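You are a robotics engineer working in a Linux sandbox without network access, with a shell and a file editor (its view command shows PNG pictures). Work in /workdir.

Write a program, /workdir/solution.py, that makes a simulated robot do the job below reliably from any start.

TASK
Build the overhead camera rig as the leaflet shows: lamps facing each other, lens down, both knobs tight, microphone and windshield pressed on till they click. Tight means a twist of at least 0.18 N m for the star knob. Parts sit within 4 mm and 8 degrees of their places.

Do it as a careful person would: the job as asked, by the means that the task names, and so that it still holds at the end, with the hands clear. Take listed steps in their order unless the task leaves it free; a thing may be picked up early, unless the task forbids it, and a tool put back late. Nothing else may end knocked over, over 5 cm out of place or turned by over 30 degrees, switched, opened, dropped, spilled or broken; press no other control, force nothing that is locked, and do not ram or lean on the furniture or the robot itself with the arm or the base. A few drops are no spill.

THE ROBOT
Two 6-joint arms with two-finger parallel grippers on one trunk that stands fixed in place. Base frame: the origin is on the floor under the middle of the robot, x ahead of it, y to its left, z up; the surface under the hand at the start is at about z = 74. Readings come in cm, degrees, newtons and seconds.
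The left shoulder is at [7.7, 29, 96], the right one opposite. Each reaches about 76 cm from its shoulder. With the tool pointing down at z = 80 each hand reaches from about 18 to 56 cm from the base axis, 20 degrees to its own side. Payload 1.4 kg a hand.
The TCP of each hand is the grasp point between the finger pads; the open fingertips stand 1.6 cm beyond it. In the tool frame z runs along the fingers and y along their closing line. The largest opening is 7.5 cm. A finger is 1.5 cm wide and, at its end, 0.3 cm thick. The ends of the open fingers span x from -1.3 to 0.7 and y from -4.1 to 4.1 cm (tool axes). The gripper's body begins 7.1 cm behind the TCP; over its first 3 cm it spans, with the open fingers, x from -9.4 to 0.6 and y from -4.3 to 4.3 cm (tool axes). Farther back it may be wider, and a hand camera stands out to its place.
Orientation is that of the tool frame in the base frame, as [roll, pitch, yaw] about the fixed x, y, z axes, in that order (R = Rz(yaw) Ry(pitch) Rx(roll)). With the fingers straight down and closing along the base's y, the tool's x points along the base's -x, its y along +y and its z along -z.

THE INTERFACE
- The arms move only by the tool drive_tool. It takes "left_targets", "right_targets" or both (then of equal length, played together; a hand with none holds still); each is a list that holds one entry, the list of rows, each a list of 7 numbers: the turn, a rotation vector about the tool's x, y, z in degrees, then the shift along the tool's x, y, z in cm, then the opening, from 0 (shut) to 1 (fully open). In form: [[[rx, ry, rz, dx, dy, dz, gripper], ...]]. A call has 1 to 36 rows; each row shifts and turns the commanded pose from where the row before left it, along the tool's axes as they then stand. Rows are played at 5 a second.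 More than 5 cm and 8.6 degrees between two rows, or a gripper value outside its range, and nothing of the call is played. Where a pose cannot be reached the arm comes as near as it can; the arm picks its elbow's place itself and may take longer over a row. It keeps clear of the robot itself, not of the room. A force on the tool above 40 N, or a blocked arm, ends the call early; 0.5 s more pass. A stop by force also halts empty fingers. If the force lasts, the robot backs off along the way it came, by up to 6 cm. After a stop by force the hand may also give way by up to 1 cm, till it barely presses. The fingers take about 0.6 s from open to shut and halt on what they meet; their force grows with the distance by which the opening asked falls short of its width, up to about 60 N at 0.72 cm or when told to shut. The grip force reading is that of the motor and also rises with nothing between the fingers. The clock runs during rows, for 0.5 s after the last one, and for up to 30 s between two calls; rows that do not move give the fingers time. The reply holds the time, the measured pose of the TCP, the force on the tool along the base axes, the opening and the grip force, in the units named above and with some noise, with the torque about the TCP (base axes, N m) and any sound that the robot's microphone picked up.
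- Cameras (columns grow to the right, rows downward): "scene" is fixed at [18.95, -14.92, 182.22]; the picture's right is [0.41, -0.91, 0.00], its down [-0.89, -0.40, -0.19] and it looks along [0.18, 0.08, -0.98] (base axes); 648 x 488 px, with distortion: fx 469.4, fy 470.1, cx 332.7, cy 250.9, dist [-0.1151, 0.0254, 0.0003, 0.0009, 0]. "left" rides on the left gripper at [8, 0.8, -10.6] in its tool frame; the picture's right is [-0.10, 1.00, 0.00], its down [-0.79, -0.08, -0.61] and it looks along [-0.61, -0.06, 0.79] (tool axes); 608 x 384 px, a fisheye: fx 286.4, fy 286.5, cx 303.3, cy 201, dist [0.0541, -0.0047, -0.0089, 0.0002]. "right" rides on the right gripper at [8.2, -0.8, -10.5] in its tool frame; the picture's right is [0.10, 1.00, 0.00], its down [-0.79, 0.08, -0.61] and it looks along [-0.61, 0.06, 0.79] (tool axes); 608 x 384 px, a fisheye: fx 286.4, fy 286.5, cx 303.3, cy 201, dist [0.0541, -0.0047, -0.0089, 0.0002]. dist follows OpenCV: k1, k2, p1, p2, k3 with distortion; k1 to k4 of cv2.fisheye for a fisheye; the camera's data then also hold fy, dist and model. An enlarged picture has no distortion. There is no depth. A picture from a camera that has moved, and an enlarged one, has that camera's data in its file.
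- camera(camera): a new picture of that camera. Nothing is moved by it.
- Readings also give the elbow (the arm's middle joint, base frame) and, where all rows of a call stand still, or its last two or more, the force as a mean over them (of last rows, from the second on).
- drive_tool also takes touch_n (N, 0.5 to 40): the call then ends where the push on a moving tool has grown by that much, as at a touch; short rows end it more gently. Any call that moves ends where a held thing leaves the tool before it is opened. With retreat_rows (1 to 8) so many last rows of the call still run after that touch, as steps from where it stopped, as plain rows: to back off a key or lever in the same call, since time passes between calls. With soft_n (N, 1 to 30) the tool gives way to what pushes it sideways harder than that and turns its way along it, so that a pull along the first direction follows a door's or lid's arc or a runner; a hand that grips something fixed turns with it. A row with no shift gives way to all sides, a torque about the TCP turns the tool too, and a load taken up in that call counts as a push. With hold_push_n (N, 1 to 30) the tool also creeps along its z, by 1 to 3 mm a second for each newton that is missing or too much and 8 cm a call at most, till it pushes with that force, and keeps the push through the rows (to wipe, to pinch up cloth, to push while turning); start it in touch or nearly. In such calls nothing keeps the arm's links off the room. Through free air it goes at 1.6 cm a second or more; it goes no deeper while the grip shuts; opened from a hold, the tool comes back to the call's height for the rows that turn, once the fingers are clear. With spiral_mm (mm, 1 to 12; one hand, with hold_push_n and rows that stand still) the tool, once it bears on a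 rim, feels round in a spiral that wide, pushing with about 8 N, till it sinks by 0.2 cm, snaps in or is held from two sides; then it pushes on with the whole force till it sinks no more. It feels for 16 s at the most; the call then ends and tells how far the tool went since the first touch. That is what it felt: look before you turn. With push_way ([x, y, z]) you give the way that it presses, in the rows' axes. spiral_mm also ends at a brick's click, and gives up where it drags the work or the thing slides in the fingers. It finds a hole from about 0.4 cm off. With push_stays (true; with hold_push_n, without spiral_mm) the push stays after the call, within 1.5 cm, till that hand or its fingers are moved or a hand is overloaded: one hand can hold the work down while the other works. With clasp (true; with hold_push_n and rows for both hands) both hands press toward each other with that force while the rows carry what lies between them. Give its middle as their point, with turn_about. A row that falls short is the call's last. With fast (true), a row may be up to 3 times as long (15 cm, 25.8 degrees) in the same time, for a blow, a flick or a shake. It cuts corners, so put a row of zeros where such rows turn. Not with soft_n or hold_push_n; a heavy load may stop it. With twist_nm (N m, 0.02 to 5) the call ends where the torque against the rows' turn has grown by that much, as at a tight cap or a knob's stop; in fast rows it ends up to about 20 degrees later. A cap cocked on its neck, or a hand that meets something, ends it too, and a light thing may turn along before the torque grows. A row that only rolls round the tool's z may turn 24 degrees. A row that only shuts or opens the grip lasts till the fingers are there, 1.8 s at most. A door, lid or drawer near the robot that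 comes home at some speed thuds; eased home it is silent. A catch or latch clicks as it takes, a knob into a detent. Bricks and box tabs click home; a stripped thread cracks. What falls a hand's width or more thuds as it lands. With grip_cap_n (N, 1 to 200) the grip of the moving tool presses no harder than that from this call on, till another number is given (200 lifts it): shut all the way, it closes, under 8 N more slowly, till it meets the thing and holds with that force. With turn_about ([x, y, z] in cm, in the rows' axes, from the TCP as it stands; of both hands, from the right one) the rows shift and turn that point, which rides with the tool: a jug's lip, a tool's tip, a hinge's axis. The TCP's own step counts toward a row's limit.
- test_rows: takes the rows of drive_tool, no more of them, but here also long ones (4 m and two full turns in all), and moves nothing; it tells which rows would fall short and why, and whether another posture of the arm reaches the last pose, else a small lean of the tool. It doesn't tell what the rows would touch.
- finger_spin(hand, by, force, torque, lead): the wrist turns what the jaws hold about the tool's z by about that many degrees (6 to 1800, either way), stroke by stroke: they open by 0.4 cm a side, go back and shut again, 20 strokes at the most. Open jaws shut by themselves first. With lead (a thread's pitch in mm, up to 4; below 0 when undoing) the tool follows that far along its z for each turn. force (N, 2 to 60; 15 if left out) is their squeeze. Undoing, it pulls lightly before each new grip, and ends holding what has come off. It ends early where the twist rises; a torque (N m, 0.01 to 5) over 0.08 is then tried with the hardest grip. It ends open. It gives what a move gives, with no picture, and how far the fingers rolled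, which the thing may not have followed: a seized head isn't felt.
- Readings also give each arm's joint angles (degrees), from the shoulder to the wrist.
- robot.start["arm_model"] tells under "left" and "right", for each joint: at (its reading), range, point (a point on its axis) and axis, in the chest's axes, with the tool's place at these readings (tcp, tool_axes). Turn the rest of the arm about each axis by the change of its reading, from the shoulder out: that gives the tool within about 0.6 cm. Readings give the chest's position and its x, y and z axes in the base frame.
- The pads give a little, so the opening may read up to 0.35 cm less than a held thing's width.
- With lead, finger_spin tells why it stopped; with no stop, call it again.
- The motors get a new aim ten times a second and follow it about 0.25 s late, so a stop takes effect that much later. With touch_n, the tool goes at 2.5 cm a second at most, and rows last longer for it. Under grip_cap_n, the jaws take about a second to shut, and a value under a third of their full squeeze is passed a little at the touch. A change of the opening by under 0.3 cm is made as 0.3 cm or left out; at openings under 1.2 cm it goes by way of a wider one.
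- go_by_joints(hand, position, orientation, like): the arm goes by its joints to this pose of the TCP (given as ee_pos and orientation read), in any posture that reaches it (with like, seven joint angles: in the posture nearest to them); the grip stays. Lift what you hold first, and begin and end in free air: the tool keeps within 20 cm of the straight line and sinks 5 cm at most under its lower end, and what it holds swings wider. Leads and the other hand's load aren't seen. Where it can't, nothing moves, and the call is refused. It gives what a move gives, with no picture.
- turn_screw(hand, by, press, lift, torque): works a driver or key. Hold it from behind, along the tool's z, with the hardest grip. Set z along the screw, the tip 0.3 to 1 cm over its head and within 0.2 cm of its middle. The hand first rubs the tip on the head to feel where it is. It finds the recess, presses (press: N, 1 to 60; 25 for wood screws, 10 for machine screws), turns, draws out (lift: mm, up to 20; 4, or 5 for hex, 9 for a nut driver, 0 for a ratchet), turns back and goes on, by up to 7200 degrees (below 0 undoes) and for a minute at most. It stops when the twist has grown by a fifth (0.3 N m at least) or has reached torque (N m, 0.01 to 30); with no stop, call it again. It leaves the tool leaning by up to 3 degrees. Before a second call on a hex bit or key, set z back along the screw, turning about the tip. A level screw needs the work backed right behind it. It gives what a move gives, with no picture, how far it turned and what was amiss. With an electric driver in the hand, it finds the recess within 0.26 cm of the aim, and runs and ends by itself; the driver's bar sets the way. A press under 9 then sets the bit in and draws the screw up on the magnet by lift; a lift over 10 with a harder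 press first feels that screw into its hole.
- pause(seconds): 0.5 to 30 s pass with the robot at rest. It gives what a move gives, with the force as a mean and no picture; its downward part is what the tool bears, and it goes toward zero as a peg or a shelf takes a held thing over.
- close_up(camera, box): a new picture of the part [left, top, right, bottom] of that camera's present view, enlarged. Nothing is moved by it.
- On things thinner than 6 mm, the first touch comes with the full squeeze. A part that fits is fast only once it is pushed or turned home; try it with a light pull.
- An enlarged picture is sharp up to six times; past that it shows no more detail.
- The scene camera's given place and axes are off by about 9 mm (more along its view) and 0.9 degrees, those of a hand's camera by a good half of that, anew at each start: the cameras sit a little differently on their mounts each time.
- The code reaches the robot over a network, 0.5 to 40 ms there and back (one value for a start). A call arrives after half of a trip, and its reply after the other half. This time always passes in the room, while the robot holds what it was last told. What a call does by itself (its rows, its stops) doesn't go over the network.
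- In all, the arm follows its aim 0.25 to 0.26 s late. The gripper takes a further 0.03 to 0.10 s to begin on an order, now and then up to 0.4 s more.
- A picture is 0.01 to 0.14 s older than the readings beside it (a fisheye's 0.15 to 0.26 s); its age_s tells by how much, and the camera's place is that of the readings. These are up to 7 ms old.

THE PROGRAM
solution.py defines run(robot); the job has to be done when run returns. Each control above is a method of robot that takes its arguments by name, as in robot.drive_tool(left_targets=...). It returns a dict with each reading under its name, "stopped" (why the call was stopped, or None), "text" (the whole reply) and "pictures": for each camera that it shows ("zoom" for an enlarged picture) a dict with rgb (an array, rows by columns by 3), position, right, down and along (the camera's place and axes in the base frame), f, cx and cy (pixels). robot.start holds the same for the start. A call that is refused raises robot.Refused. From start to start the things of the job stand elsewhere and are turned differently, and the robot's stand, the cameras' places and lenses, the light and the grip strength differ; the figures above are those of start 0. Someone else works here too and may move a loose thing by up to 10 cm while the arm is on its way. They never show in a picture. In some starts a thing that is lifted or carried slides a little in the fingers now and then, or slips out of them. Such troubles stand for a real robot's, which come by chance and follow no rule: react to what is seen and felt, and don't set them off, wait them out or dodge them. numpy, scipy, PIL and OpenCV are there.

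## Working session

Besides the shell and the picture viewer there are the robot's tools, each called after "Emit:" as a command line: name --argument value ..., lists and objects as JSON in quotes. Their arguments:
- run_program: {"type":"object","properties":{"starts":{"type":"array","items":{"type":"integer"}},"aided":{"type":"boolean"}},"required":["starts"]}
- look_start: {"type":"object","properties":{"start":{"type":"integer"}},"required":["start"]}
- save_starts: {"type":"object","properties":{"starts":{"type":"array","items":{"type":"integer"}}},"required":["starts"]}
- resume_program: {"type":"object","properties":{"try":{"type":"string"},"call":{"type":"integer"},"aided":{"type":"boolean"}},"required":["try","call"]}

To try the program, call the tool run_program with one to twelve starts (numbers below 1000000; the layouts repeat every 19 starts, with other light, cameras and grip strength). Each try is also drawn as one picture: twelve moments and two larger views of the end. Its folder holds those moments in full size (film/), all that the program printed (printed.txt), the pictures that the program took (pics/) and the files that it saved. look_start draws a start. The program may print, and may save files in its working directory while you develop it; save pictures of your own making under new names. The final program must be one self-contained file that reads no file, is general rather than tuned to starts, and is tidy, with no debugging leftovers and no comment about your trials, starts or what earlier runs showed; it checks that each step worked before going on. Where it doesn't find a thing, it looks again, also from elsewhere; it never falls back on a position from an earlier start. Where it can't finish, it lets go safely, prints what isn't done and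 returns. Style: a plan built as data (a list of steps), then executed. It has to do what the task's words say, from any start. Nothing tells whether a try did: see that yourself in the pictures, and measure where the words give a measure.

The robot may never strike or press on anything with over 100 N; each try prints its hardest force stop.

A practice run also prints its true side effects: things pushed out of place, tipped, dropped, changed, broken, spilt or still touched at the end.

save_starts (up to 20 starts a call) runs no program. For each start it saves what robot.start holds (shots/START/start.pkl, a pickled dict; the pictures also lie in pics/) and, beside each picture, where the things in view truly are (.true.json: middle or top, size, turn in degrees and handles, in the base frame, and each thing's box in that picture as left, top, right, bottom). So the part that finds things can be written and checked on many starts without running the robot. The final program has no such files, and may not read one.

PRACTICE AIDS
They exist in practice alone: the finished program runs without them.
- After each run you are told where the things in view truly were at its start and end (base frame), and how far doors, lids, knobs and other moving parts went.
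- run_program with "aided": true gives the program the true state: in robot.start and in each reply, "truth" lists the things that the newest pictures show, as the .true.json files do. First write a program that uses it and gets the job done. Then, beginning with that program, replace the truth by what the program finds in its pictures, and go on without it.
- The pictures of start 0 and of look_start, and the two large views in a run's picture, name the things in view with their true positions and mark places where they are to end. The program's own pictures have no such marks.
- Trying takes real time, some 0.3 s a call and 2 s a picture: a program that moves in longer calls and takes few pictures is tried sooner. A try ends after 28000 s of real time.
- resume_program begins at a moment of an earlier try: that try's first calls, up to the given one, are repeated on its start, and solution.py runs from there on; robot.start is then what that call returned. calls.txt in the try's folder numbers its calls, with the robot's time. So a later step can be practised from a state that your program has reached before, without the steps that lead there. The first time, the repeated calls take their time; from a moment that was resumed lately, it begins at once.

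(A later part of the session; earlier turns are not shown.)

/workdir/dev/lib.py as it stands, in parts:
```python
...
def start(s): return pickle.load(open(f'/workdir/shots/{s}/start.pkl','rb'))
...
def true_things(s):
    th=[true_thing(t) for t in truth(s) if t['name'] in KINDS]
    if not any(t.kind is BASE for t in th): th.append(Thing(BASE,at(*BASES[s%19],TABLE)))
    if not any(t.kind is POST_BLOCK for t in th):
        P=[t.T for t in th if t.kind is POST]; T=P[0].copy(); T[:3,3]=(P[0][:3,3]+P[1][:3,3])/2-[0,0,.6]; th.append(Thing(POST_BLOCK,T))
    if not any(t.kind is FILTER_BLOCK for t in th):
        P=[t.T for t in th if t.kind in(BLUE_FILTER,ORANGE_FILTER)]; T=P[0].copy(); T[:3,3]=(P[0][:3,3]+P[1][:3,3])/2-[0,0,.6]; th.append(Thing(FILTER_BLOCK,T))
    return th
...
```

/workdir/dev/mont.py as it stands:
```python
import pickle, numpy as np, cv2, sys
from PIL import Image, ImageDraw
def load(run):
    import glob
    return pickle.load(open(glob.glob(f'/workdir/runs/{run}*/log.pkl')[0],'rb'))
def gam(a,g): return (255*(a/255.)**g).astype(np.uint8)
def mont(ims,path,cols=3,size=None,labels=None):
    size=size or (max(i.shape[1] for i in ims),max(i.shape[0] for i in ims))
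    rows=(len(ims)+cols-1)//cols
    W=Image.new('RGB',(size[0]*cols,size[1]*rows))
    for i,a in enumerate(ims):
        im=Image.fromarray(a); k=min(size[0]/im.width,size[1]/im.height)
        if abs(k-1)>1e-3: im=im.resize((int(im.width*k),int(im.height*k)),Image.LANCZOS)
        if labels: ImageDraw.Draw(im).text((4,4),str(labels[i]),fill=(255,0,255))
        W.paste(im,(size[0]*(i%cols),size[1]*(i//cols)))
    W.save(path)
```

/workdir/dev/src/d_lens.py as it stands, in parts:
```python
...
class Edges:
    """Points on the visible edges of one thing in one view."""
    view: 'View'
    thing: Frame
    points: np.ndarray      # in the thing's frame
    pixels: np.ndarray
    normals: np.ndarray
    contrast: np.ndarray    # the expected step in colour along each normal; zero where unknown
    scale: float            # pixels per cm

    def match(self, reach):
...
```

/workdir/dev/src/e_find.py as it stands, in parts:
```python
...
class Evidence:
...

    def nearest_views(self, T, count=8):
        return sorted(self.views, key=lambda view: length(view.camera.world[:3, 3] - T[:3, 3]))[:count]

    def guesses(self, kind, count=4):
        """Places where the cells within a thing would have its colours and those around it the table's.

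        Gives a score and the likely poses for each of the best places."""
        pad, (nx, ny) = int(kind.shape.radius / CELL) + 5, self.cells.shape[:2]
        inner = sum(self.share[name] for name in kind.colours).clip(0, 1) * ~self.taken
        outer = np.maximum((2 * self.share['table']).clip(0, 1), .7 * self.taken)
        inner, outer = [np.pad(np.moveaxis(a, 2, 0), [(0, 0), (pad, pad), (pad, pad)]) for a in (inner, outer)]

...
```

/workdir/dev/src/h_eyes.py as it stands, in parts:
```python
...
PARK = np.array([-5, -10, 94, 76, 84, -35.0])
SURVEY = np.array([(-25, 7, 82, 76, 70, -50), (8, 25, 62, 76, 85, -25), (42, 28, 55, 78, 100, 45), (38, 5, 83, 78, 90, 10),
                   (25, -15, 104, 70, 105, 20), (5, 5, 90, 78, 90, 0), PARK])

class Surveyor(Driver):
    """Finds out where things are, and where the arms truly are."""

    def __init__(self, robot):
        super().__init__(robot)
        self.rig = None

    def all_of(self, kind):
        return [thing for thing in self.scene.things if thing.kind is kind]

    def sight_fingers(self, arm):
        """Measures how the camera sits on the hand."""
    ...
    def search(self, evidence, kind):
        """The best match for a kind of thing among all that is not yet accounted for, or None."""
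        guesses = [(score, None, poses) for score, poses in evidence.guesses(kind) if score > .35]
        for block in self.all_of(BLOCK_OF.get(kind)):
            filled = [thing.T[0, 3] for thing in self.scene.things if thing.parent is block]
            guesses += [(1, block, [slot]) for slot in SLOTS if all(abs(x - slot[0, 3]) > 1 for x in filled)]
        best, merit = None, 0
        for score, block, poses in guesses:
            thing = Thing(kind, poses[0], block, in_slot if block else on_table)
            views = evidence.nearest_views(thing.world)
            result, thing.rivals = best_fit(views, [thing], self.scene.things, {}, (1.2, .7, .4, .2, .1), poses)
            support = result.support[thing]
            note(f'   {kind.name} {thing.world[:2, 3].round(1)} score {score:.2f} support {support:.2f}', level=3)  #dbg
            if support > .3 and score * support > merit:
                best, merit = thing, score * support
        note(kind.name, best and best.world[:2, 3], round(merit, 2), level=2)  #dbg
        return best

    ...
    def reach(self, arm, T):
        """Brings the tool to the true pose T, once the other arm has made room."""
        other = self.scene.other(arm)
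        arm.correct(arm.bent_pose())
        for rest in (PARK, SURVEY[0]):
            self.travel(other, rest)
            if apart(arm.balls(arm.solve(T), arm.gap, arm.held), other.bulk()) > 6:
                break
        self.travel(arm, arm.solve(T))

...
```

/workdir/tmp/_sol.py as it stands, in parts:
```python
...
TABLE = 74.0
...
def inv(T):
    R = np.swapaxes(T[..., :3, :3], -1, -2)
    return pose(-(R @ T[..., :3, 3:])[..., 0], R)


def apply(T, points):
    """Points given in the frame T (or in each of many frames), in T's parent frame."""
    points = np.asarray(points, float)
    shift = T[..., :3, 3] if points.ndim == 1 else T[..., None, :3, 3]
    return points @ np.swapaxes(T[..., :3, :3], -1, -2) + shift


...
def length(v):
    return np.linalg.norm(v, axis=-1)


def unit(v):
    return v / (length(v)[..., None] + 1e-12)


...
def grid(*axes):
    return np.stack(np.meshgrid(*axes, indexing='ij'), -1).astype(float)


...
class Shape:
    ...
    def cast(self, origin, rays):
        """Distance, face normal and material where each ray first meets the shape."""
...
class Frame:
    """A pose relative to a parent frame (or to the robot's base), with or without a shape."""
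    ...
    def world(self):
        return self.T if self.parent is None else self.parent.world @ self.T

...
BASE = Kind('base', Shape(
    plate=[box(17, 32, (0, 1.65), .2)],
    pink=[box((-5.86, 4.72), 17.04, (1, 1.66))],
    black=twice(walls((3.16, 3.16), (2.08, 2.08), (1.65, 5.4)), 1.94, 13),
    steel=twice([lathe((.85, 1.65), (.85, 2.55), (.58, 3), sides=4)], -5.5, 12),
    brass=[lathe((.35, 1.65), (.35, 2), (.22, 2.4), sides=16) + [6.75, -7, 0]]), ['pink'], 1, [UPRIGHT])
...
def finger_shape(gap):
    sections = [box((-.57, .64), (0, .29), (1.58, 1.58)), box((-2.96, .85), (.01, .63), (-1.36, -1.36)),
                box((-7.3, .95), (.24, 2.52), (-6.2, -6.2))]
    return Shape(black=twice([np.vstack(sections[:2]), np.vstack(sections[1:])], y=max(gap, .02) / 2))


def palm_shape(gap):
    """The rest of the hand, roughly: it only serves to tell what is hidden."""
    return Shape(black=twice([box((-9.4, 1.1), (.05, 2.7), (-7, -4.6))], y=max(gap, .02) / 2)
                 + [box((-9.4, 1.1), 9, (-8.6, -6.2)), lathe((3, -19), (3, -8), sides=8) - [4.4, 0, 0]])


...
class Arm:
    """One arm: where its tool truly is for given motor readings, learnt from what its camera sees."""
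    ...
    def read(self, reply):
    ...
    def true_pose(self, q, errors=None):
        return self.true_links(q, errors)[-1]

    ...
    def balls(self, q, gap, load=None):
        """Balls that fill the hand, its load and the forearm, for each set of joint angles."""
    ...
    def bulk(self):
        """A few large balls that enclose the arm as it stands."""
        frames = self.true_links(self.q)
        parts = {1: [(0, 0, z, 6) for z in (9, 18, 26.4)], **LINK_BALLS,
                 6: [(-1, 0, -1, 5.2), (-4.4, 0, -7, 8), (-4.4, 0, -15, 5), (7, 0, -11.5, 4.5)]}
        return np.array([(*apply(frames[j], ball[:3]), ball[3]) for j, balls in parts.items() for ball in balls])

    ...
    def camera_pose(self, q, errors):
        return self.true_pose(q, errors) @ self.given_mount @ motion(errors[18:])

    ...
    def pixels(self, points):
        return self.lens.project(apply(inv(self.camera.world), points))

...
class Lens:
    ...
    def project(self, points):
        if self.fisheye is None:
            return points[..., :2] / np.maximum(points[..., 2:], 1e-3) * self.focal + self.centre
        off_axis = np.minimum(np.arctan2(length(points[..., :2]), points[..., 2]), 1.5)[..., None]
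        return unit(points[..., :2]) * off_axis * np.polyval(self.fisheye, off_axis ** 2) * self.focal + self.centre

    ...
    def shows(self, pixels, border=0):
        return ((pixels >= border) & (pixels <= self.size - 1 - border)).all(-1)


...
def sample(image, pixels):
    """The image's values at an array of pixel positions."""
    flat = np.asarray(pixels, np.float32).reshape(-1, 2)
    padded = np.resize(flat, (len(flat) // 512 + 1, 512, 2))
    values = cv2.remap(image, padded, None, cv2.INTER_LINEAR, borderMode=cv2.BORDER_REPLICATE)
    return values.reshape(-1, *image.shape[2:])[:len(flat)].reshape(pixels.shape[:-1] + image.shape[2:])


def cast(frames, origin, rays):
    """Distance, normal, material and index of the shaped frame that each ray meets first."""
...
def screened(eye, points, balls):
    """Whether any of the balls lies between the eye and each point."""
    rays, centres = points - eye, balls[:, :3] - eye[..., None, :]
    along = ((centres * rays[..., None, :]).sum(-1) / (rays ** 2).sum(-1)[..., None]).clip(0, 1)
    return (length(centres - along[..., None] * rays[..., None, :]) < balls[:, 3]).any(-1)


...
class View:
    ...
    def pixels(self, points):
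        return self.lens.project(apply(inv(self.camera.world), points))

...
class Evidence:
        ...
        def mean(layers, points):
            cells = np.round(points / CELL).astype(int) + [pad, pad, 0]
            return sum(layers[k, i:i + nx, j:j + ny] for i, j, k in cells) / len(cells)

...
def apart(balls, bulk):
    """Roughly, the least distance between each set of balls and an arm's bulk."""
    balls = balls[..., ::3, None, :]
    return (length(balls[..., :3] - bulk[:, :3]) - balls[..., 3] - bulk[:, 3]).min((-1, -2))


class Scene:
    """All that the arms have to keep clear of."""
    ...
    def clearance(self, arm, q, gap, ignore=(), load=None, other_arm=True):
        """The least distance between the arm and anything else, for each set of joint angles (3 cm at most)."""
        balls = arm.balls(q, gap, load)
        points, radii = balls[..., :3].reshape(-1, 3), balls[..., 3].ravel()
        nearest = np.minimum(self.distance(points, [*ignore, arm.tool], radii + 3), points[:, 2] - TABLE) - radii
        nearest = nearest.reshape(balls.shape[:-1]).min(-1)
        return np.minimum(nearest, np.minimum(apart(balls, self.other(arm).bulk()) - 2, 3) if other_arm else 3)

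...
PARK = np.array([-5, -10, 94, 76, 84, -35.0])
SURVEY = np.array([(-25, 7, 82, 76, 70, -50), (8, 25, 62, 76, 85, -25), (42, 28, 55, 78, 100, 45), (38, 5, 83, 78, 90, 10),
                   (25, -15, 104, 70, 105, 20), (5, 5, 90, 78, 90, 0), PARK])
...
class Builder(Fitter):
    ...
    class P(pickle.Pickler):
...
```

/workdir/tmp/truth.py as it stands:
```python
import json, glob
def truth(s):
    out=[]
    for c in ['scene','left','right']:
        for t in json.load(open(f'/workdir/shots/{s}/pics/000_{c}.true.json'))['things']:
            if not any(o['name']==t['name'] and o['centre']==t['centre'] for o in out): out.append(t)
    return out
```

```bash
cd /workdir; cat dev/src/i_hands.py dev/src/j_plan.py dev/src/y_exp.py dev/src/z_debug.py dev/lib.py dev/build.py dev/lg; cat tmp/t3.py
```

```text
class Fitter(Surveyor):
    """Takes parts, sets them down and puts them in their seats."""

    def grasp(self, thing, leg):
        arm, grasp, was = leg.arm, inv(thing.world) @ leg.pick, thing.middle
        self.open_to(arm, leg.width + SPARE)
        self.reach(arm, backed(standoff(thing.shape, leg.hold, leg.width + SPARE))(leg.pick))
        self.confirm(thing)
        if length(thing.middle - was) > 1.2:
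            raise Mishap(f'the {thing.kind.name} has shifted')
        self.settle(arm, thing.world @ grasp, .09, 1.5)
        self.shut(arm, thing.kind.squeeze)
        note('   shut', arm.gap, 'for', leg.width)  #dbg
        if abs(arm.gap - leg.width + .1) > min(.5, .7 * leg.width):
            self.withdraw(arm, thing, leg.width + SPARE)
            raise Mishap(f'the fingers missed the {thing.kind.name}')
        arm.held, thing.parent, thing.T, thing.stance = thing, arm.tool, inv(leg.hold), in_hand

    def lift(self, arm, height=LIFT):
        self.relax(arm)
        self.slide(arm, raised(height)(arm.tool.T))

    def check_hold(self, arm, guides=(), regions=None, reaches=(.8, .4, .2, .1, .05)):
        """Measures how the part sits in the hand, along with the things that it is to be lined up with."""
        thing = arm.held
        things, regions = [thing, *guides], regions or [thing.region]
        swivels = [at(z=dz) @ ry(angle) @ thing.T for angle in (0, 15, -15, 30, -30) for dz in (0, 1)]
        if arm.gap < .1 or not (self.measure(things, regions, reaches)
                                or self.measure(things, regions, (1.5, .8, .4, .2, .1, .05), swivels)):
            raise Mishap(f'the {thing.kind.name} is not seen in the hand')

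    def best_pose(self, arm, poses, ways):
        """Of like poses for the held part, the one that suits the arm best."""
        thing, gap = arm.held, arm.gap + RELEASE
        ways = ways + ways_out(thing.shape, inv(thing.T), gap, len(poses))
        cost = self.scene.rate(arm, poses @ inv(thing.T), gap, ways, [thing])
        note('   best pose', cost.min())  #dbg
        if np.isinf(cost.min()):
            raise Mishap(f'the {thing.kind.name} cannot be put there as it is held')
        return poses[cost.argmin()]

    def withdraw(self, arm, thing, gap):
        self.open_to(arm, gap)
        self.slide(arm, backed(standoff(thing.shape, inv(thing.world) @ arm.tool.T, gap))(arm.tool.T), 1.5)

    def let_go(self, arm, parent, stance):
        self.relax(arm)
        thing, arm.held = arm.held, None
        thing.attach(parent)
        thing.stance = stance
        self.withdraw(arm, thing, arm.gap + RELEASE + .15)

    def set_down(self, arm, place):
        thing = arm.held
        place = self.best_pose(arm, place @ thing.kind.symmetries, [raised(LIFT)])
        self.reach(arm, raised(LIFT)(place) @ inv(thing.T))
        self.check_hold(arm)
        self.settle(arm, raised(.4)(place) @ inv(thing.T), .1)
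        self.press(arm, raised(-.15)(place) @ inv(thing.T), thing.middle, .5)
        self.let_go(arm, None, on_table)
        thing.T = place

    def sight_seat(self, arm, seat, guides, reaches=(.4, .15, .06, .04)):
        """Measures the held part against its seat, and gives the shift and the turn by which it is off."""
        kind = arm.held.kind
        top = delta(seat.world, arm.held.world)[2] + min(kind.shape.high[2], 9)
        regions = [apply(seat.world @ at(x), box(6, 6, (kind.depth - 2, top))) for x in kind.mouths]
        self.check_hold(arm, guides, regions, reaches)
        return delta(seat.world, arm.held.world)

    def line_up(self, arm, seat, guides):
        """Brings the held part just over its seat by sight. `seat` is a frame on the thing that takes the part."""
        thing = arm.held
        for height in (1.1, .7, .5, .5):
            self.settle(arm, raised(thing.kind.depth + height)(seat.world) @ inv(thing.T), .04)
            miss = self.sight_seat(arm, seat, guides)
            note('   line up', height, miss - [0, 0, thing.kind.depth + height, 0, 0, 0])  #dbg
            if length(miss[:2]) < .06 and length(miss[3:]) < .7:
                break

    def sink(self, arm, seat, limit, floor=0.0):
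        """Lowers the held part along its seat's axis towards a floor, pressing as hard as needed up to a limit."""
        thing, force, clicks = arm.held, 0.0, self.clicks
        height = delta(seat.world, thing.world)[2]
        for _ in range(30):
            goal = max(height - (.2 if force else 1), floor - .1)
            stopped = self.press(arm, raised(goal)(seat.world) @ inv(thing.T), seat.world[:3, 3], force)
            was, height = height, delta(seat.world, thing.world)[2]
            note('     sink', force, delta(seat.world, thing.world), arm.force, level=2)  #dbg
            if stopped or self.clicks > clicks or (floor and height < floor + .15):
                break
            if was - height < .2 or height < .1:
                if force >= limit or (force and height < .1 and limit < 20):
                    break
                force = min(1.5 * force + 2, limit)
        self.relax(arm)

    def insert(self, arm, seat, guides):
        """Seats the held part. If it lands on the rim, it is lifted and tried a little to one side."""
        kind, clicks = arm.held.kind, self.clicks
        nudges = [at()] + [rz(a) @ at(r) @ rz(-a) for r in (.08, .16) for a in (0, 120, 240, 60, 180, 300)]
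        for nudge in nudges:
            aim = Frame(seat.T @ nudge, seat.parent)
            self.line_up(arm, aim, guides)
            self.sink(arm, aim, 2, max(kind.depth - .9, .01))
            miss = self.sight_seat(arm, seat, guides)
            note('   entered', miss)  #dbg
            if miss[2] < kind.depth - .25 and length(miss[:2]) < .3:
                checkpoint(self, arm, seat, guides)  #dbg
                self.sink(arm, seat, kind.push)
                miss = self.sight_seat(arm, seat, guides)
                note('   sunk', miss, self.clicks - clicks)  #dbg
                if miss[2] < min(.4, kind.depth - .3) or self.clicks > clicks:
                    return
            self.lift(arm, kind.depth + 1.1 - miss[2])
        raise Mishap(f'the {kind.name} does not go into its seat')

    def inspect(self, thing, seat, guides):
        """Whether a part that has been let go sits in its seat. If it is seen anywhere near, its pose is updated."""
        poses = [seat.T, seat.T @ at(z=.5), thing.T]
        if not self.measure([thing, *guides], [thing.region], (.5, .25, .12, .06), poses):
            self.lose(thing)
            return False
        miss = delta(seat.world, thing.world)
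        note('   seated', miss)  #dbg
        return length(miss[:3]) < .25 and length(miss[3:5 if thing.kind.round else 6]) < 4


# ---------------------------------------------------------------------------------- the plan

@dataclass(eq=False)
class Step:
    name: str
    kind: Kind
    on: str             # the part that takes it
    place: np.ndarray   # its pose on that part
    guides: tuple = ()  # further parts that it is lined up with


PLAN = [
    Step('microphone', MICROPHONE, 'base', at(6.75, -7, 1.65)),
    Step('windshield', WINDSHIELD, 'microphone', at(z=3.8)),
    Step('right lamp', LAMP, 'base', at(-5.5, -12, 1.65)),
    Step('left lamp', LAMP, 'base', at(-5.5, 12, 1.65) @ rz(180)),
    Step('blue filter', BLUE_FILTER, 'right lamp', at(0, .82, 4.1)),
    Step('orange filter', ORANGE_FILTER, 'left lamp', at(0, .82, 4.1)),
    Step('right post', POST, 'base', at(1.94, -13, 1.65)),
    Step('left post', POST, 'base', at(1.94, 13, 1.65)),
    Step('cross bar', BAR, 'base', at(1.94, 0, 16.65) @ rz(90), ('right post', 'left post')),
    Step('right knob', KNOB, 'right post', at(z=16), ('cross bar',)),
    Step('left knob', KNOB, 'left post', at(z=16), ('cross bar',)),
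    Step('cradle', CRADLE, 'cross bar', at()),
    Step('camera', CAMERA, 'cradle', at(z=.4)),
]


class Builder(Fitter):
    """Carries out the plan."""

    def __init__(self, robot):
        super().__init__(robot)
        self.built = {}

    def part_for(self, step):
        """The rightmost loose part of the step's kind, as the plan takes the right side first."""
        loose = [thing for thing in self.all_of(step.kind) if thing not in self.built.values()]
        return min(loose, key=lambda thing: thing.world[1, 3], default=None)

    def fetch(self, step):
        """Gets the step's part into a hand that can seat it, by way of the table if need be."""
        for _ in range(4):
            if self.part_for(step) is None:
                self.survey()
            thing = self.part_for(step)
            if thing is None:
                raise Mishap(f'the {step.name} is not found')
            near = self.arms[int(thing.middle[1] < 0)]
            self.travel(self.scene.other(near), PARK)
            self.watch(near, thing.region)
            self.confirm(thing)
            seat = self.built[step.on].world @ step.place
            leg = plan_carry(self.scene, thing, seat)
            if leg.arm is None:
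                raise Mishap(f'the {step.name} is out of reach')
            note('   leg', leg.arm.name, leg.cost, 'width', leg.width, 'lean', angle_between(leg.pick[:3, 2], -UP), angle_between(leg.hold[:3, 2], -UP), 'hold', leg.hold[:3, 3], 'via', None if leg.stopover is None else leg.stopover[:3, 3])  #dbg
            height = LIFT + (thing.kind.depth if thing.stance is in_seat else 0)
            self.grasp(thing, leg)
            self.lift(leg.arm, height)
            if leg.stopover is None:
                return leg.arm
            self.set_down(leg.arm, leg.stopover)
        raise Mishap(f'no hold is found for the {step.name}')

    def install(self, step):
        arm, kind = self.fetch(step), step.kind
        thing, host = arm.held, self.built[step.on]
        guides = [host, *[self.built[name] for name in step.guides]]
        nominal = host.world @ step.place
        chosen = self.best_pose(arm, seat_poses(kind, nominal), seat_ways(kind, nominal))
        seat = Frame(inv(host.world) @ chosen, host)
        self.reach(arm, raised(kind.depth + 2.3)(chosen) @ inv(thing.T))
        mouths = np.vstack([apply(chosen @ at(x), box(2.5, 2.5, (kind.depth, kind.depth + 2.5))) for x in kind.mouths])
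        self.watch(self.scene.other(arm), mouths)
        self.sight_seat(arm, seat, guides, (.8, .4, .2, .1, .05))
        checkpoint(self, arm, seat, guides)  #dbg
        if kind is KNOB: raise Mishap('stop')  #dbg
        self.insert(arm, seat, guides)
        self.let_go(arm, host, in_seat)
        if not self.inspect(thing, seat, guides):
            raise Mishap(f'the {step.name} does not sit right')
        thing.stance = in_place
        self.built[step.name] = thing


def run(robot):
    b = Builder(Counter(robot))
    b.survey()
    b.built['base'] = b.rig
    for DEBUG['step'], step in enumerate(PLAN):
        checkpoint(b)
        note('==', step.name)
        try:
            b.install(step)
        except Mishap as e:
            note('MISHAP', e)
            if any(a.held for a in b.arms) or step.kind in (POST, BAR): return
        except KeyError:
            pass


def draw(view, things, others=(), g=.7, k=1):
    im = (255 * (view.rgb / 255.) ** g).astype(np.uint8)
    im = cv2.resize(im, None, fx=k, fy=k, interpolation=cv2.INTER_CUBIC)
    for thing in things:
        e = view.edges(thing, [*things, *others], 4 / k)
        if not e: continue
        e.match(.05)
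        for p, o, w in zip(e.pixels, e.misses(), e.weight):
            cv2.circle(im, tuple(((p + .5) * k * 16 - 8).astype(int)), 14, (0, 60, 255) if abs(o) < 2.2 * e.noise and w > .2 else (255, 0, 0), -1, cv2.LINE_AA, 4)
    return im


import pickle, os, time, io
np.set_printoptions(precision=2, suppress=True, linewidth=190)
DEBUG = dict(level=3, n=0, calls=0, time=0)


def note(*a, level=1):
    if level <= DEBUG['level']:
        with open('log.txt', 'a') if DEBUG.get('file', True) else nullcontext() as f:
            print(f"[{DEBUG['calls']} {DEBUG['time']:.0f}s]", *[round(float(x), 2) if isinstance(x, (float, np.floating)) else x for x in a], file=f)


def _globals():
    G = globals(); ids = {}
    for k, v in G.items():
        if isinstance(v, (type, Kind)) and getattr(v, '__module__', None) == __name__: ids[id(v)] = k
        if isinstance(v, Kind): ids[id(v.shape)] = k + '.shape'
        if getattr(v, '__globals__', None) is G: ids[id(v)] = k
    for i, step in enumerate(PLAN): ids[id(step)] = f'PLAN[{i}]'
    return ids


def dump(obj, path):
    ids = _globals()
    class P(pickle.Pickler):
        def persistent_id(self, o):
            return 'ROBOT' if isinstance(o, Counter) else ids.get(id(o))
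    with open(path, 'wb') as f: P(f).dump(obj)


def restore(path, robot=None):
    class U(pickle.Unpickler):
        def persistent_load(self, k): return robot if k == 'ROBOT' else eval(k, globals())
    return U(open(path, 'rb')).load()


def _view_state(self):
    d = dict(self.__dict__); d['rgb'] = d['rgb'].astype(np.uint8); del d['features']
    if 'classes' in d: d['classes'] = np.packbits(d['classes'] > 0, axis=-1)
    return d
def _view_set(self, d):
    self.__dict__.update(d); self.rgb = self.rgb.astype(np.float32); self.features = cv2.GaussianBlur(self.rgb, (0, 0), .8) @ MIX.T
    if 'classes' in d: self.classes = np.unpackbits(self.classes, axis=-1)[..., :len(CLASSES) + 1] * np.uint8(255)
View.__getstate__, View.__setstate__ = _view_state, _view_set


def keep(name, obj):
    dump(obj, f"{name}_{DEBUG['calls']}.pkl")


def snap(tag, views, things, others=()):
    ims = [draw(v, things, others) for v in views]
    ims = [cv2.resize(im, None, fx=384 / im.shape[0], fy=384 / im.shape[0], interpolation=cv2.INTER_AREA) for im in ims]
    h = max(i.shape[0] for i in ims)
    cv2.imwrite(f"s{DEBUG['calls']:04d}_{tag.replace(' ', '_')}.jpg", np.hstack([np.pad(i, [(0, h - i.shape[0]), (0, 0), (0, 0)]) for i in ims])[..., ::-1])


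class Counter:
    """Counts the calls made to the robot."""
    def __init__(self, robot): self.robot, self.start, self.Refused = robot, robot.start, robot.Refused
    def __getattr__(self, name):
        def call(**kw):
            r = getattr(self.robot, name)(**kw)
            DEBUG['calls'] += 1; DEBUG['time'] = r.get('time_s', DEBUG['time'])
            if 'truth' in r: DEBUG['truth'] = r['truth']
            extra = [l for l in r['text'].split('\n') if not l.startswith(('left_', 'right_', 'chest', 'time_s', 'truth', 'left joints allow', 'right joints allow', 'stops so far'))] if name not in ('camera', 'close_up') else []
            if extra: note('   >>', ' | '.join(extra)[:400])
            return r
        return call


def checkpoint(builder, *rest):
    dump((builder, DEBUG.get('step'), DEBUG['calls'], rest), f"cp_{DEBUG['calls']}.pkl")
    note('   checkpoint', level=3)
import sys, pickle, time, json
sys.path[:0]=['/workdir/dev','/workdir/tmp']
from build import source
open('/workdir/tmp/_sol.py','w').write(source())
exec(compile(source(),'/workdir/tmp/_sol.py','exec'))
exec(open('/workdir/dev/mont.py').read())
from truth import truth
np.set_printoptions(precision=2,suppress=True,linewidth=190)
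def start(s): return pickle.load(open(f'/workdir/shots/{s}/start.pkl','rb'))
KINDS={'square post':POST,'video lamp':LAMP,'orange filter':ORANGE_FILTER,'blue filter':BLUE_FILTER,'cross bar':BAR,'camera cradle':CRADLE,'little camera':CAMERA,'star knob':KNOB,'microphone':MICROPHONE,'windshield':WINDSHIELD,'rig base':BASE,'filter block':FILTER_BLOCK,'post block':POST_BLOCK}
BASES={5:(41.5,4),11:(51.5,-6),16:(46.5,-6)}
def true_thing(t):
    k=KINDS[t['name']]; c=t['centre']; y=t['yaw']
    if k is MICROPHONE and t['tilt']>45: T=at(c[0],c[1],TABLE)@rz(y+177)@k.rests[0]
    elif k is WINDSHIELD and t['tilt']>45: T=at(c[0],c[1],TABLE)@rz(y)@k.rests[0]
    else: T=at(c[0],c[1],t['foot_top_z'][0])@rz(y+{LAMP:180,BASE:90}.get(k,0))
    return Thing(k,T)
def true_things(s):
    th=[true_thing(t) for t in truth(s) if t['name'] in KINDS]
    if not any(t.kind is BASE for t in th): th.append(Thing(BASE,at(*BASES[s%19],TABLE)))
    if not any(t.kind is POST_BLOCK for t in th):
        P=[t.T for t in th if t.kind is POST]; T=P[0].copy(); T[:3,3]=(P[0][:3,3]+P[1][:3,3])/2-[0,0,.6]; th.append(Thing(POST_BLOCK,T))
    if not any(t.kind is FILTER_BLOCK for t in th):
        P=[t.T for t in th if t.kind in(BLUE_FILTER,ORANGE_FILTER)]; T=P[0].copy(); T[:3,3]=(P[0][:3,3]+P[1][:3,3])/2-[0,0,.6]; th.append(Thing(FILTER_BLOCK,T))
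    return th
exec(open('/workdir/dev/shapefit.py').read())
def start_view(s,n):
    C={**pickle.load(open('/workdir/tmp/camsa.pkl','rb')),**pickle.load(open('/workdir/tmp/camsb.pkl','rb'))}
    st=start(s); a=Arm(n,st); a.camera.T=C[s,n][2]; v=View(st['pictures'][n],a).freeze(); v.camera.T=C[s,n][0]; v.good=C[s,n][1]
    return v
DEBUG['file']=False
import glob
def got(run,name,i=-1): return restore(sorted(glob.glob(f'/workdir/runs/{run}/{name}_*.pkl'),key=lambda p:int(p.split('_')[-1][:-4]))[i])
"""python dev/build.py [final] : writes solution.py from dev/src"""
import glob, re, sys
def source(final=False):
    s=''.join(open(f).read() for f in sorted(glob.glob('/workdir/dev/src/[a-y]_*.py')))
    if final:
        return ''.join(l for l in s.splitlines(True) if not l.rstrip().endswith('#dbg'))
    return s+''.join(open(f).read() for f in sorted(glob.glob('/workdir/dev/src/z_*.py')))
if __name__=='__main__':
    open('/workdir/solution.py','w').write(source('final' in sys.argv))
#!/bin/bash
# dev/lg RUN [extra grep -v pattern]
grep -v -E "score|trials|settle|stops so far: [0-9]+, the hardest at [0-9]+ N$|checkpoint${2:+|$2}" /workdir/runs/$1/log.txt | cut -c1-${W:-200}
exec(open('/workdir/dev/lib.py').read())
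for k in set(INVENTORY):
    if len(k.grasps):
        G,w,_=k.holds; print(k.name,np.unique(standoff(k.shape,G,w+SPARE),return_counts=True),standoff(k.shape,G[0],w[0]+SPARE))
b,_,_,_=restore('/workdir/runs/010_start26/cp_430.pkl')
th=b.part_for(PLAN[7]); t=time.time()
for a in b.arms: print(plan_lookout(b.scene,a,th.region),time.time()-t)
leg=plan_carry(b.scene,th,b.rig.world@PLAN[7].place); print(leg.cost,leg.arm.name,time.time()-t)
d=standoff(th.shape,leg.hold,leg.width+SPARE); print(d); leg.arm.gap=3.8
print(plan_path(b.scene,leg.arm,leg.arm.solve(backed(d)(leg.pick))),time.time()-t)
```

```bash
cd /workdir; export OMP_NUM_THREADS=1; cat > tmp/t4.py <<'E'
exec(open('/workdir/dev/lib.py').read())
st=start(0); arms=[Arm(n,st) for n in ('left','right')]
pts=grid(np.arange(20,81,3),np.arange(-63,58,3),[TABLE+1]); P=pts.reshape(-1,3)
def sees(arm,q):
    cam=arm.camera_pose(q,arm.errors); loc=apply(inv(cam),P); px=arm.lens.project(loc)
    ok=arm.lens.shows(px,12)&(unit(loc)[:,2]>.55)
    hand=[Frame(inv(arm.given_mount),None,finger_shape(7.5)),Frame(inv(arm.given_mount),None,palm_shape(7.5))]
    ok&=cast(hand,np.zeros(3),unit(loc))[3]<0
    o=arms[arm is arms[0]]; o.q=PARK
    ok&=~screened(cam[:3,3],P,o.bulk())
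    return ok*(35/np.maximum(length(loc),30))**2
def show(S):
    W=np.array([sees(a,q) for a in arms for q in S])
    N=(W>.3).sum(0).reshape(pts.shape[:2]); T=W.sum(0).reshape(pts.shape[:2])
    for i in range(len(N))[::-1]: print(int(pts[i,0,0]),''.join(str(min(9,n)) for n in N[i,::-1]),' ',''.join(str(min(9,int(n))) for n in T[i,::-1]))
if __name__=='__main__':
    show(SURVEY)
    for q in SURVEY:
        a=arms[0]; b=a.balls(q,7.5); print(q,a.true_pose(q)[:3,3],a.camera_pose(q,a.errors)[:3,3],(b[:,2]-b[:,3]).min())
    allp=np.array([t.middle for s in range(19) for t in true_things(s) if t.kind is not BASE])
    H=np.zeros(pts.shape[:2],int)
    for p in allp: H[int(round((p[0]-20)/3)),int(round((p[1]+63)/3))]+=1
    for i in range(len(H))[::-1]: print(int(pts[i,0,0]),''.join(str(min(9,n)) if n else '.' for n in H[i,::-1]))
E
python tmp/t4.py
```

```text
Traceback (most recent call last):
  File "/workdir/tmp/t4.py", line 17, in <module>
    show(SURVEY)
    ~~~~^^^^^^^^
  File "/workdir/tmp/t4.py", line 15, in show
    for i in range(len(N))[::-1]: print(int(pts[i,0,0]),''.join(str(min(9,n)) for n in N[i,::-1]),' ',''.join(str(min(9,int(n))) for n in T[i,::-1]))
                                        ~~~^^^^^^^^^^^^
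TypeError: only length-1 arrays can be converted to Python scalars
```

```bash
cd /workdir; export OMP_NUM_THREADS=1; sed -i 's/pts=grid(np.arange(20,81,3),np.arange(-63,58,3),\[TABLE+1\]);/pts=grid(np.arange(20,81,3),np.arange(-63,58,3),[TABLE+1])[:,:,0];/' tmp/t4.py; python tmp/t4.py
```

```text
80 11222111111101111112111111111111122222110   11122222222212222221222222222222212211111
77 22222222332211133344433311122332222222211   22222222222222222322232322222222222222211
74 22222223333443343444443433443333222222211   22222223323332333322233332223333222222211
71 13433334456666455544455556676544333343211   12222223333333333323233333333333222222211
68 34433346788888766466657678888876433444321   22322223333333333233334333333333222232111
65 34444557888888886578757888888887555444333   22333333444444443333334444443443333332221
62 33456568888888998798878998888888666543333   22233334444444443344433444444444333322222
59 34455778888888999999999998888887775544333   22233434444555444445444544454443343322222
56 44446768888889999999999999888887876444433   22233334445555555555545555555444433322222
53 44446777888899999999999999988887776544443   23333344555555555555555555555554433333222
50 34456777778899999999999999888777776544422   12333444445566666666666666555444443332211
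47 22346777778899999999999999988777776432222   11233444555666666666666666665554443321111
44 22234677778899999999999999988777764322222   11112445555566667777777666655555442111111
41 22223357788999999999999999998877633222222   11112245555667777777777777665555422111111
38 22222234578999999999999999998864322222222   11111223456665665555555665666553221111111
35 11111111455599999999999999955542111122222   11111111344455566666666655544432111111111
32 11111111224466999999999997644321111111110   11111111113333556666666554333211111111110
29 00000000112466679999999766642210000000000   00000000001333345666666433331100000000000
26 00000000111144677999997766421110000000000   00000000001122333556553333211000000000000
23 00000000111124456688866544211110000000000   00000000001112223344433222111000000000000
20 00000000111112344468644432111110000000000   00000000000001222224222221000000000000000
[-25.   7.  82.  76.  70. -50.] [ 36.98  41.7  104.08] [ 27.2   47.93 110.52] 102.32008345865087
[  8.  25.  62.  76.  85. -25.] [ 46.11  24.78 102.33] [ 37.52  30.98 110.31] 100.50477095240933
[ 42.  28.  55.  78. 100.  45.] [ 37.74   1.17 103.56] [ 26.66   1.98 110.81] 101.5080642079934
[38.  5. 83. 78. 90. 10.] [ 29.23  10.88 104.39] [ 20.88  16.62 112.95] 102.5722913532796
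[ 25. -15. 104.  70. 105.  20.] [ 29.03  22.38 103.86] [ 17.47  22.64 110.36] 101.78178840764569
[ 5.  5. 90. 78. 90.  0.] [ 33.55  27.59 101.4 ] [ 24.66  29.14 111.12] 99.75928830044394
[ -5. -10.  94.  76.  84. -35.] [ 31.76  33.04 106.22] [ 22.25  38.47 113.71] 104.14007881249357
80 .........................................
77 ............................1............
74 .............1...........................
71 .........................1...1...........
68 .........................................
65 ..........2.....1111.2....1.1............
62 ...........11111...11.1.....21...1.......
59 ........1.222111.12...112....111....1....
56 ......11...1.1231.1.11.121.123442111.....
53 ........11.131.12......1..1.12333312.1...
50 .......1..21.431...........1112222.......
47 .......11213311...............3111...1.1.
44 ........112.11.............111.3..1......
41 ..........223211.1.1.1......11.21.12.....
38 .....1......4..2..........1.1212111.11...
35 ......122....1.121.1....1.....3111.111.1.
32 ..1....1..112.21..1.11.11111.11.12.......
29 .........11.112.11.....1..1....1.1.......
26 .......2........1...112..1..1.11.1.......
23 ..........1..1.......1.......11..........
20 .........................................
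```

```bash
cd /workdir; export OMP_NUM_THREADS=1; cat > tmp/t5.py <<'E'
__name__='x'
exec(open('/workdir/tmp/t4.py').read())
rng=np.random.default_rng(1)
for a in arms: a.q=PARK
Q=rng.uniform([-45,-40,50,20,50,-85],[60,35,135,80,130,85],(40000,6)).round()
a=arms[0]; B=a.balls(Q,7.5); low=(B[...,2]-B[...,3]).min(1); cam=a.camera_pose(Q,a.errors)
sc=Scene(arms)
ok=(low>99.5)&(cam[:,2,3]<122)&(apart(B,arms[1].bulk())>6)&(B[...,0].max(1)<56)
Q=Q[ok]; Q=Q[sc.clearance(a,Q,7.5)>2.9][:2500]; Q=np.vstack([SURVEY,Q]); print(len(Q))
W=np.array([[sees(a,q) for a in arms] for q in Q])   # n,2,P
C=np.stack([a.camera_pose(Q,a.errors)[:,:3,3] for a in arms],1)
wt=np.where((P[:,0]<68)&(P[:,1]>-62)&(P[:,1]<55),1,.3)*np.where(P[:,0]<23,.4,1)
rig=(np.abs(P[:,0]-49)<12)&(np.abs(P[:,1]+8)<22)
rigs=(W[:,:,rig]>0).mean(2).mean(1)
U=unit(C[:,:,None]-P)
def merit(idx,cands):
    w=W[idx].reshape(-1,len(P)); u=U[idx].reshape(-1,len(P),3)
    n0=w.sum(0); m0=(w[...,None]*u).sum(0)
    n=n0+W[cands].sum(1); m=m0+(W[cands][...,None]*U[cands]).sum(1)
    spread_=np.sqrt(np.maximum(1-(length(m)/(n+1e-6))**2,0))*(n>0)
    return (wt*(1-np.exp(-n/2.))*(.4+np.minimum(spread_,.35))).sum(1)/wt.sum()+.012*np.minimum(rigs[idx].sum()+rigs[cands],6)
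idx=[6,0,1,2,3,4,5,7,8]
for it in range(3):
    for k in range(1,len(idx)):
        rest=idx[:k]+idx[k+1:]; m=merit(rest,np.arange(len(Q))); idx[k]=m.argmax()
    print(m.max())
show(Q[idx])
for i in idx: print(Q[i],rigs[i].round(2),C[i,0],arms[0].true_pose(Q[i])[:3,3])
E
time python tmp/t5.py
```

```text
Traceback (most recent call last):
  File "/workdir/tmp/t5.py", line 2, in <module>
    exec(open('/workdir/tmp/t4.py').read())
    ~~~~^^^^^^^^^^^^^^^^^^^^^^^^^^^^^^^^^^^
  File "<string>", line 1, in <module>
  File "<string>", line 5, in <module>
  File "/workdir/tmp/_sol.py", line 691, in <module>
    @dataclass
     ^^^^^^^^^
AttributeError: 'NoneType' object has no attribute '__dict__'. Did you mean: '__dir__'?

real	0m0.489s
user	0m0.443s
sys	0m0.044s
```

```bash
cd /workdir; export OMP_NUM_THREADS=1; sed -i "s/    view: 'View'/    view: object/" dev/src/d_lens.py; sed -i "s/^if __name__=='__main__':/if sys.argv[0].endswith('t4.py'):/" tmp/t4.py; sed -i "1d" tmp/t5.py; time python tmp/t5.py
```

```text
2507
0.7317130522429505
0.7317130522429505
0.7317130522429505
80 10122111110000000000000000000111122211111   11122221222222222222222222222222222211222
77 21222222221100000000000000011222222221222   21232222222222222222222222222222222221222
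74 21222223333311000000000001233333222221222   22222222223322223232322222333322223222222
71 22334444444332111000001113344444444432222   22223333233333322333332323333322333222222
68 33444444444443211110111124444444444444332   22333333343333333333323333333333333332222
65 34444467799975531122211355799977444444333   23333433344333333333333333333433443332222
62 34457797799988886222246888899977977444333   23333344444443333334333333344433433333222
59 33667797798888889956599888888979977665333   23334444454444444434344444444544444332222
56 55666779688888899998999988888879776665733   33333445444555554443444455554445443333332
53 77566678688888999999999998888868766677775   34344445455555555444445555555545444444333
50 67776666888889999999999999888886668777755   34444444555555566654466655555554445444422
47 55677757999989999999999999999997877776655   23345545666666666656566666666665555443322
44 66667777689999999999999999999987787666666   33344555567776666667666667777765554433332
41 66666688888899999999999999988888866666665   33334466666677777777777777766666644333332
38 66666667888999999999999999998887666666665   33344445677777777777777778777765544433332
35 66666666788999999999999999998876666666655   33444445677777788888888877777765444443322
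32 56666666668999999999999999998766666666553   34444455557777777888888777777655544444321
29 56666666666999999999999999996666666666533   34444555556777777777777777776555554444311
26 35666666667799999999999999987666666665333   13445555556677766445446677766555555443111
23 33344444467788898898988988977644444433311   12233334466654444443444444666644333322100
20 13344444443356788888888876533444444433110   02233334442133444433344443312444433322000
[ -5. -10.  94.  76.  84. -35.] 0.92 [ 22.25  38.47 113.71] [ 31.76  33.04 106.22]
[-16.  23.  66.  73. 106. -62.] 0.41 [ 36.34  51.65 115.02] [ 43.67  49.43 104.19]
[ 14. -27. 115.  76.  90.   3.] 0.86 [ 11.9   28.65 109.98] [ 21.98  25.78 101.84]
[ -2. -24. 114.  74.  75.  18.] 1.0 [ 13.79  25.75 110.78] [ 24.14  25.04 102.5 ]
[ 14. -27. 115.  76.  90.   3.] 0.86 [ 11.9   28.65 109.98] [ 21.98  25.78 101.84]
[ 17. -19. 111.  57.  84.  -6.] 0.98 [ 20.33  27.1  107.99] [ 30.98  21.03 102.9 ]
[ -2. -24. 114.  74.  75.  18.] 1.0 [ 13.79  25.75 110.78] [ 24.14  25.04 102.5 ]
[-25.   7.  82.  76.  70. -50.] 1.0 [ 27.2   47.93 110.52] [ 36.98  41.7  104.08]
[-16. -23. 113.  78.  68.  12.] 1.0 [ 13.58  28.1  111.63] [ 23.81  27.78 103.19]
real	0m31.402s
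user	0m29.272s
sys	0m1.980s
```

```bash
cd /workdir; export OMP_NUM_THREADS=1; python - <<'E'
import re
p='dev/src/h_eyes.py'; s=open(p).read()
a=s.index('SURVEY = '); b=s.index('\n\n\nclass Surveyor')
s=s[:a]+'''ASIDE = np.array([-25, 7, 82, 76, 70, -50.0])
SURVEY = np.array([ASIDE, (-24, -24, 114, 77, 92, -10), (14, -27, 115, 76, 90, 3), (20, -17, 109, 57, 100, 15),
                   (38, 5, 83, 78, 90, 10), (42, 28, 55, 78, 100, 45), (8, 25, 62, 76, 85, -25), PARK])'''+s[b:]
s=s.replace("for rest in (PARK, SURVEY[0]):","for rest in (PARK, ASIDE):")
s=s.replace("views = evidence.nearest_views(thing.world)","views = evidence.best_views(thing.middle)")
open(p,'w').write(s)
p='dev/src/e_find.py'; s=open(p).read()
a=s.index('    def nearest_views'); b=s.index('    def guesses')
s=s[:a]+'''    def best_views(self, point, count=7):
        """The nearest of the views that show a point."""
        def shown(view):
            pixel = view.pixels(point[None])
            return view.lens.shows(pixel, 8)[0] and sample(view.classes, pixel)[0, -1] > 127
        return sorted(filter(shown, self.views), key=lambda view: length(view.camera.world[:3, 3] - point))[:count]

'''+s[b:]
open(p,'w').write(s)
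E
python tmp/t4.py | head -29
```

```text
80 11222111111101111112111111111111122222110   12222222222222223333333322222222222222111
77 22222222221111133344433311111222222222211   22222222222222233333333322222222222222211
74 22222222233443333444443333443332222222211   22222222323332333334333332333332222222211
71 12333444456666455544455556676544443332211   22223233333333333334333333333333333222211
68 23344445677777655588756567777765444433221   22333333333333334444434333333333333332222
65 24444556788877775788866777788876554444222   23333333344443443444444444333433333333222
62 33457788888888999688869998988888877543322   22234444444444444455544444444443444322222
59 44566898888899999988899999988889986655432   22333444444555554555555555554444443332222
56 55557889888999999998999999998889987555543   33333344445555565554555555554445433333322
53 55557888888999999999999999998888887655554   23334444555566666655666666655554444333222
50 45567888879999999999999999999788887655532   23334445545666666666666666666444444333311
47 33457888879999999999999999999888887543322   22234455555666777767677776665555544322211
44 33345788889999999999999999999888875433322   12223455556677777777777777766555543222111
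41 13223357789999999999999999999877633233322   12112234555567778888888777665555422122211
38 22222234578898999999999999988864322222222   11111223445564556666666555655543221111111
35 22222222455578899999999988755542222222222   11112222333344455666665544433332222111111
32 22222222335567889999999887655432222222221   11122222224444445555565444444322222211111
29 22222222333577789999999877753332222222211   11222222222444445555555444442222222221111
26 12222222333377788999998877743332222222111   11222222222244444555554444432222222221111
23 11111111233357787788877877533321111111111   11111111123334443344433444333211111111100
20 11111111222345677678767765432221111111111   01111111111123433334333343211111111111000
[-25.   7.  82.  76.  70. -50.] [ 36.98  41.7  104.08] [ 27.2   47.93 110.52] 102.32008345865087
[-24. -24. 114.  77.  92. -10.] [ 20.78  38.05 101.55] [ 11.14  35.68 110.35] 99.61432755334
[ 14. -27. 115.  76.  90.   3.] [ 21.98  25.78 101.84] [ 11.9   28.65 109.98] 100.12105797460379
[ 20. -17. 109.  57. 100.  15.] [ 32.44  22.24 103.25] [ 20.17  23.39 108.17] 101.57076563756355
[38.  5. 83. 78. 90. 10.] [ 29.23  10.88 104.39] [ 20.88  16.62 112.95] 102.5722913532796
[ 42.  28.  55.  78. 100.  45.] [ 37.74   1.17 103.56] [ 26.66   1.98 110.81] 101.5080642079934
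[  8.  25.  62.  76.  85. -25.] [ 46.11  24.78 102.33] [ 37.52  30.98 110.31] 100.50477095240933
[ -5. -10.  94.  76.  84. -35.] [ 31.76  33.04 106.22] [ 22.25  38.47 113.71] 104.14007881249357
```

```bash
cd /workdir; export OMP_NUM_THREADS=1; python - <<'E'
p='dev/src/h_eyes.py'; s=open(p).read()
a=s.index('SURVEY = '); b=s.index('\n\n\nclass Surveyor')
s=s[:a]+'''SURVEY = np.array([ASIDE, (-24, -24, 114, 77, 88, 10), (-8, -24, 114, 75, 70, 18), (14, -27, 115, 76, 90, 3),
                   (17, -19, 111, 57, 84, -6), (38, 5, 83, 78, 90, 10), (42, 28, 55, 78, 100, 45),
                   (8, 25, 62, 76, 85, -25), PARK])'''+s[b:]
open(p,'w').write(s)
E
python tmp/t4.py | head -30; python dev/build.py
```

```text
80 11222111111101111112111111111111122222110   22222222222323333333333333332222222222221
77 22222222221111133344433311111222222222211   22222222223333333334333333333222223222211
74 22222223333443233444443323443333222222211   22332223223333344344433433333322223322211
71 12334444456666455444445556676544444432211   22333333333334344444444434333333333332221
68 23444445677777655576756567777765444444221   22333333344444444444444444444433333332211
65 24444657899998875688856788999987554444222   23334433444444444455544444444443444333221
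62 23457888899999999788879999999988987543222   22344444455555555455545555555544444422222
59 33566898899999999999999999999989986654322   22333454455555555556555555555544543332222
56 44557899899999999999999999999999987554432   22334445456666666665666666665555544332222
53 44457889999999999999999999999999887644444   23334445566666667666667666666655444333222
50 34457889999999999999999999999998887545422   23334455556677777776677777666555544333211
47 23456778999999999999999999999998887543333   12334445666777777878787777776665554332211
44 33345787789999999999999999999978875433332   12223455566788888888888888876655543222111
41 33334468899999999999999999999988744333322   22222346666678888888888888766666532222211
38 23333345689999999999999999999975433333223   12222234566675777777777777776654322222111
35 33333333566799999999999999976653333333333   22222233445566677777777766655443332222221
32 33333333446789999999999999876543333333332   22222333335555557777777565555433332222221
29 33333333444799999999999999974443333333322   22223333333555556666666555553333333222211
26 23333333445588888999998988865443333333222   12233333344444444556554444444433333322111
23 22222222344467787798977877644432222222221   11122222343344443344433444433433222211111
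20 12222222223345677778777765433222222222111   11122222222123333334333333212222222211100
[-25.   7.  82.  76.  70. -50.] [ 36.98  41.7  104.08] [ 27.2   47.93 110.52] 102.32008345865087
[-24. -24. 114.  77.  88.  10.] [ 21.87  35.6  101.55] [ 12.82  31.3  110.25] 99.61432755334
[ -8. -24. 114.  75.  70.  18.] [ 24.21  25.56 103.  ] [ 13.89  26.13 111.32] 99.94826316121835
[ 14. -27. 115.  76.  90.   3.] [ 21.98  25.78 101.84] [ 11.9   28.65 109.98] 100.12105797460379
[ 17. -19. 111.  57.  84.  -6.] [ 30.98  21.03 102.9 ] [ 20.33  27.1  107.99] 101.13303352233673
[38.  5. 83. 78. 90. 10.] [ 29.23  10.88 104.39] [ 20.88  16.62 112.95] 102.5722913532796
[ 42.  28.  55.  78. 100.  45.] [ 37.74   1.17 103.56] [ 26.66   1.98 110.81] 101.5080642079934
[  8.  25.  62.  76.  85. -25.] [ 46.11  24.78 102.33] [ 37.52  30.98 110.31] 100.50477095240933
[ -5. -10.  94.  76.  84. -35.] [ 31.76  33.04 106.22] [ 22.25  38.47 113.71] 104.14007881249357
```

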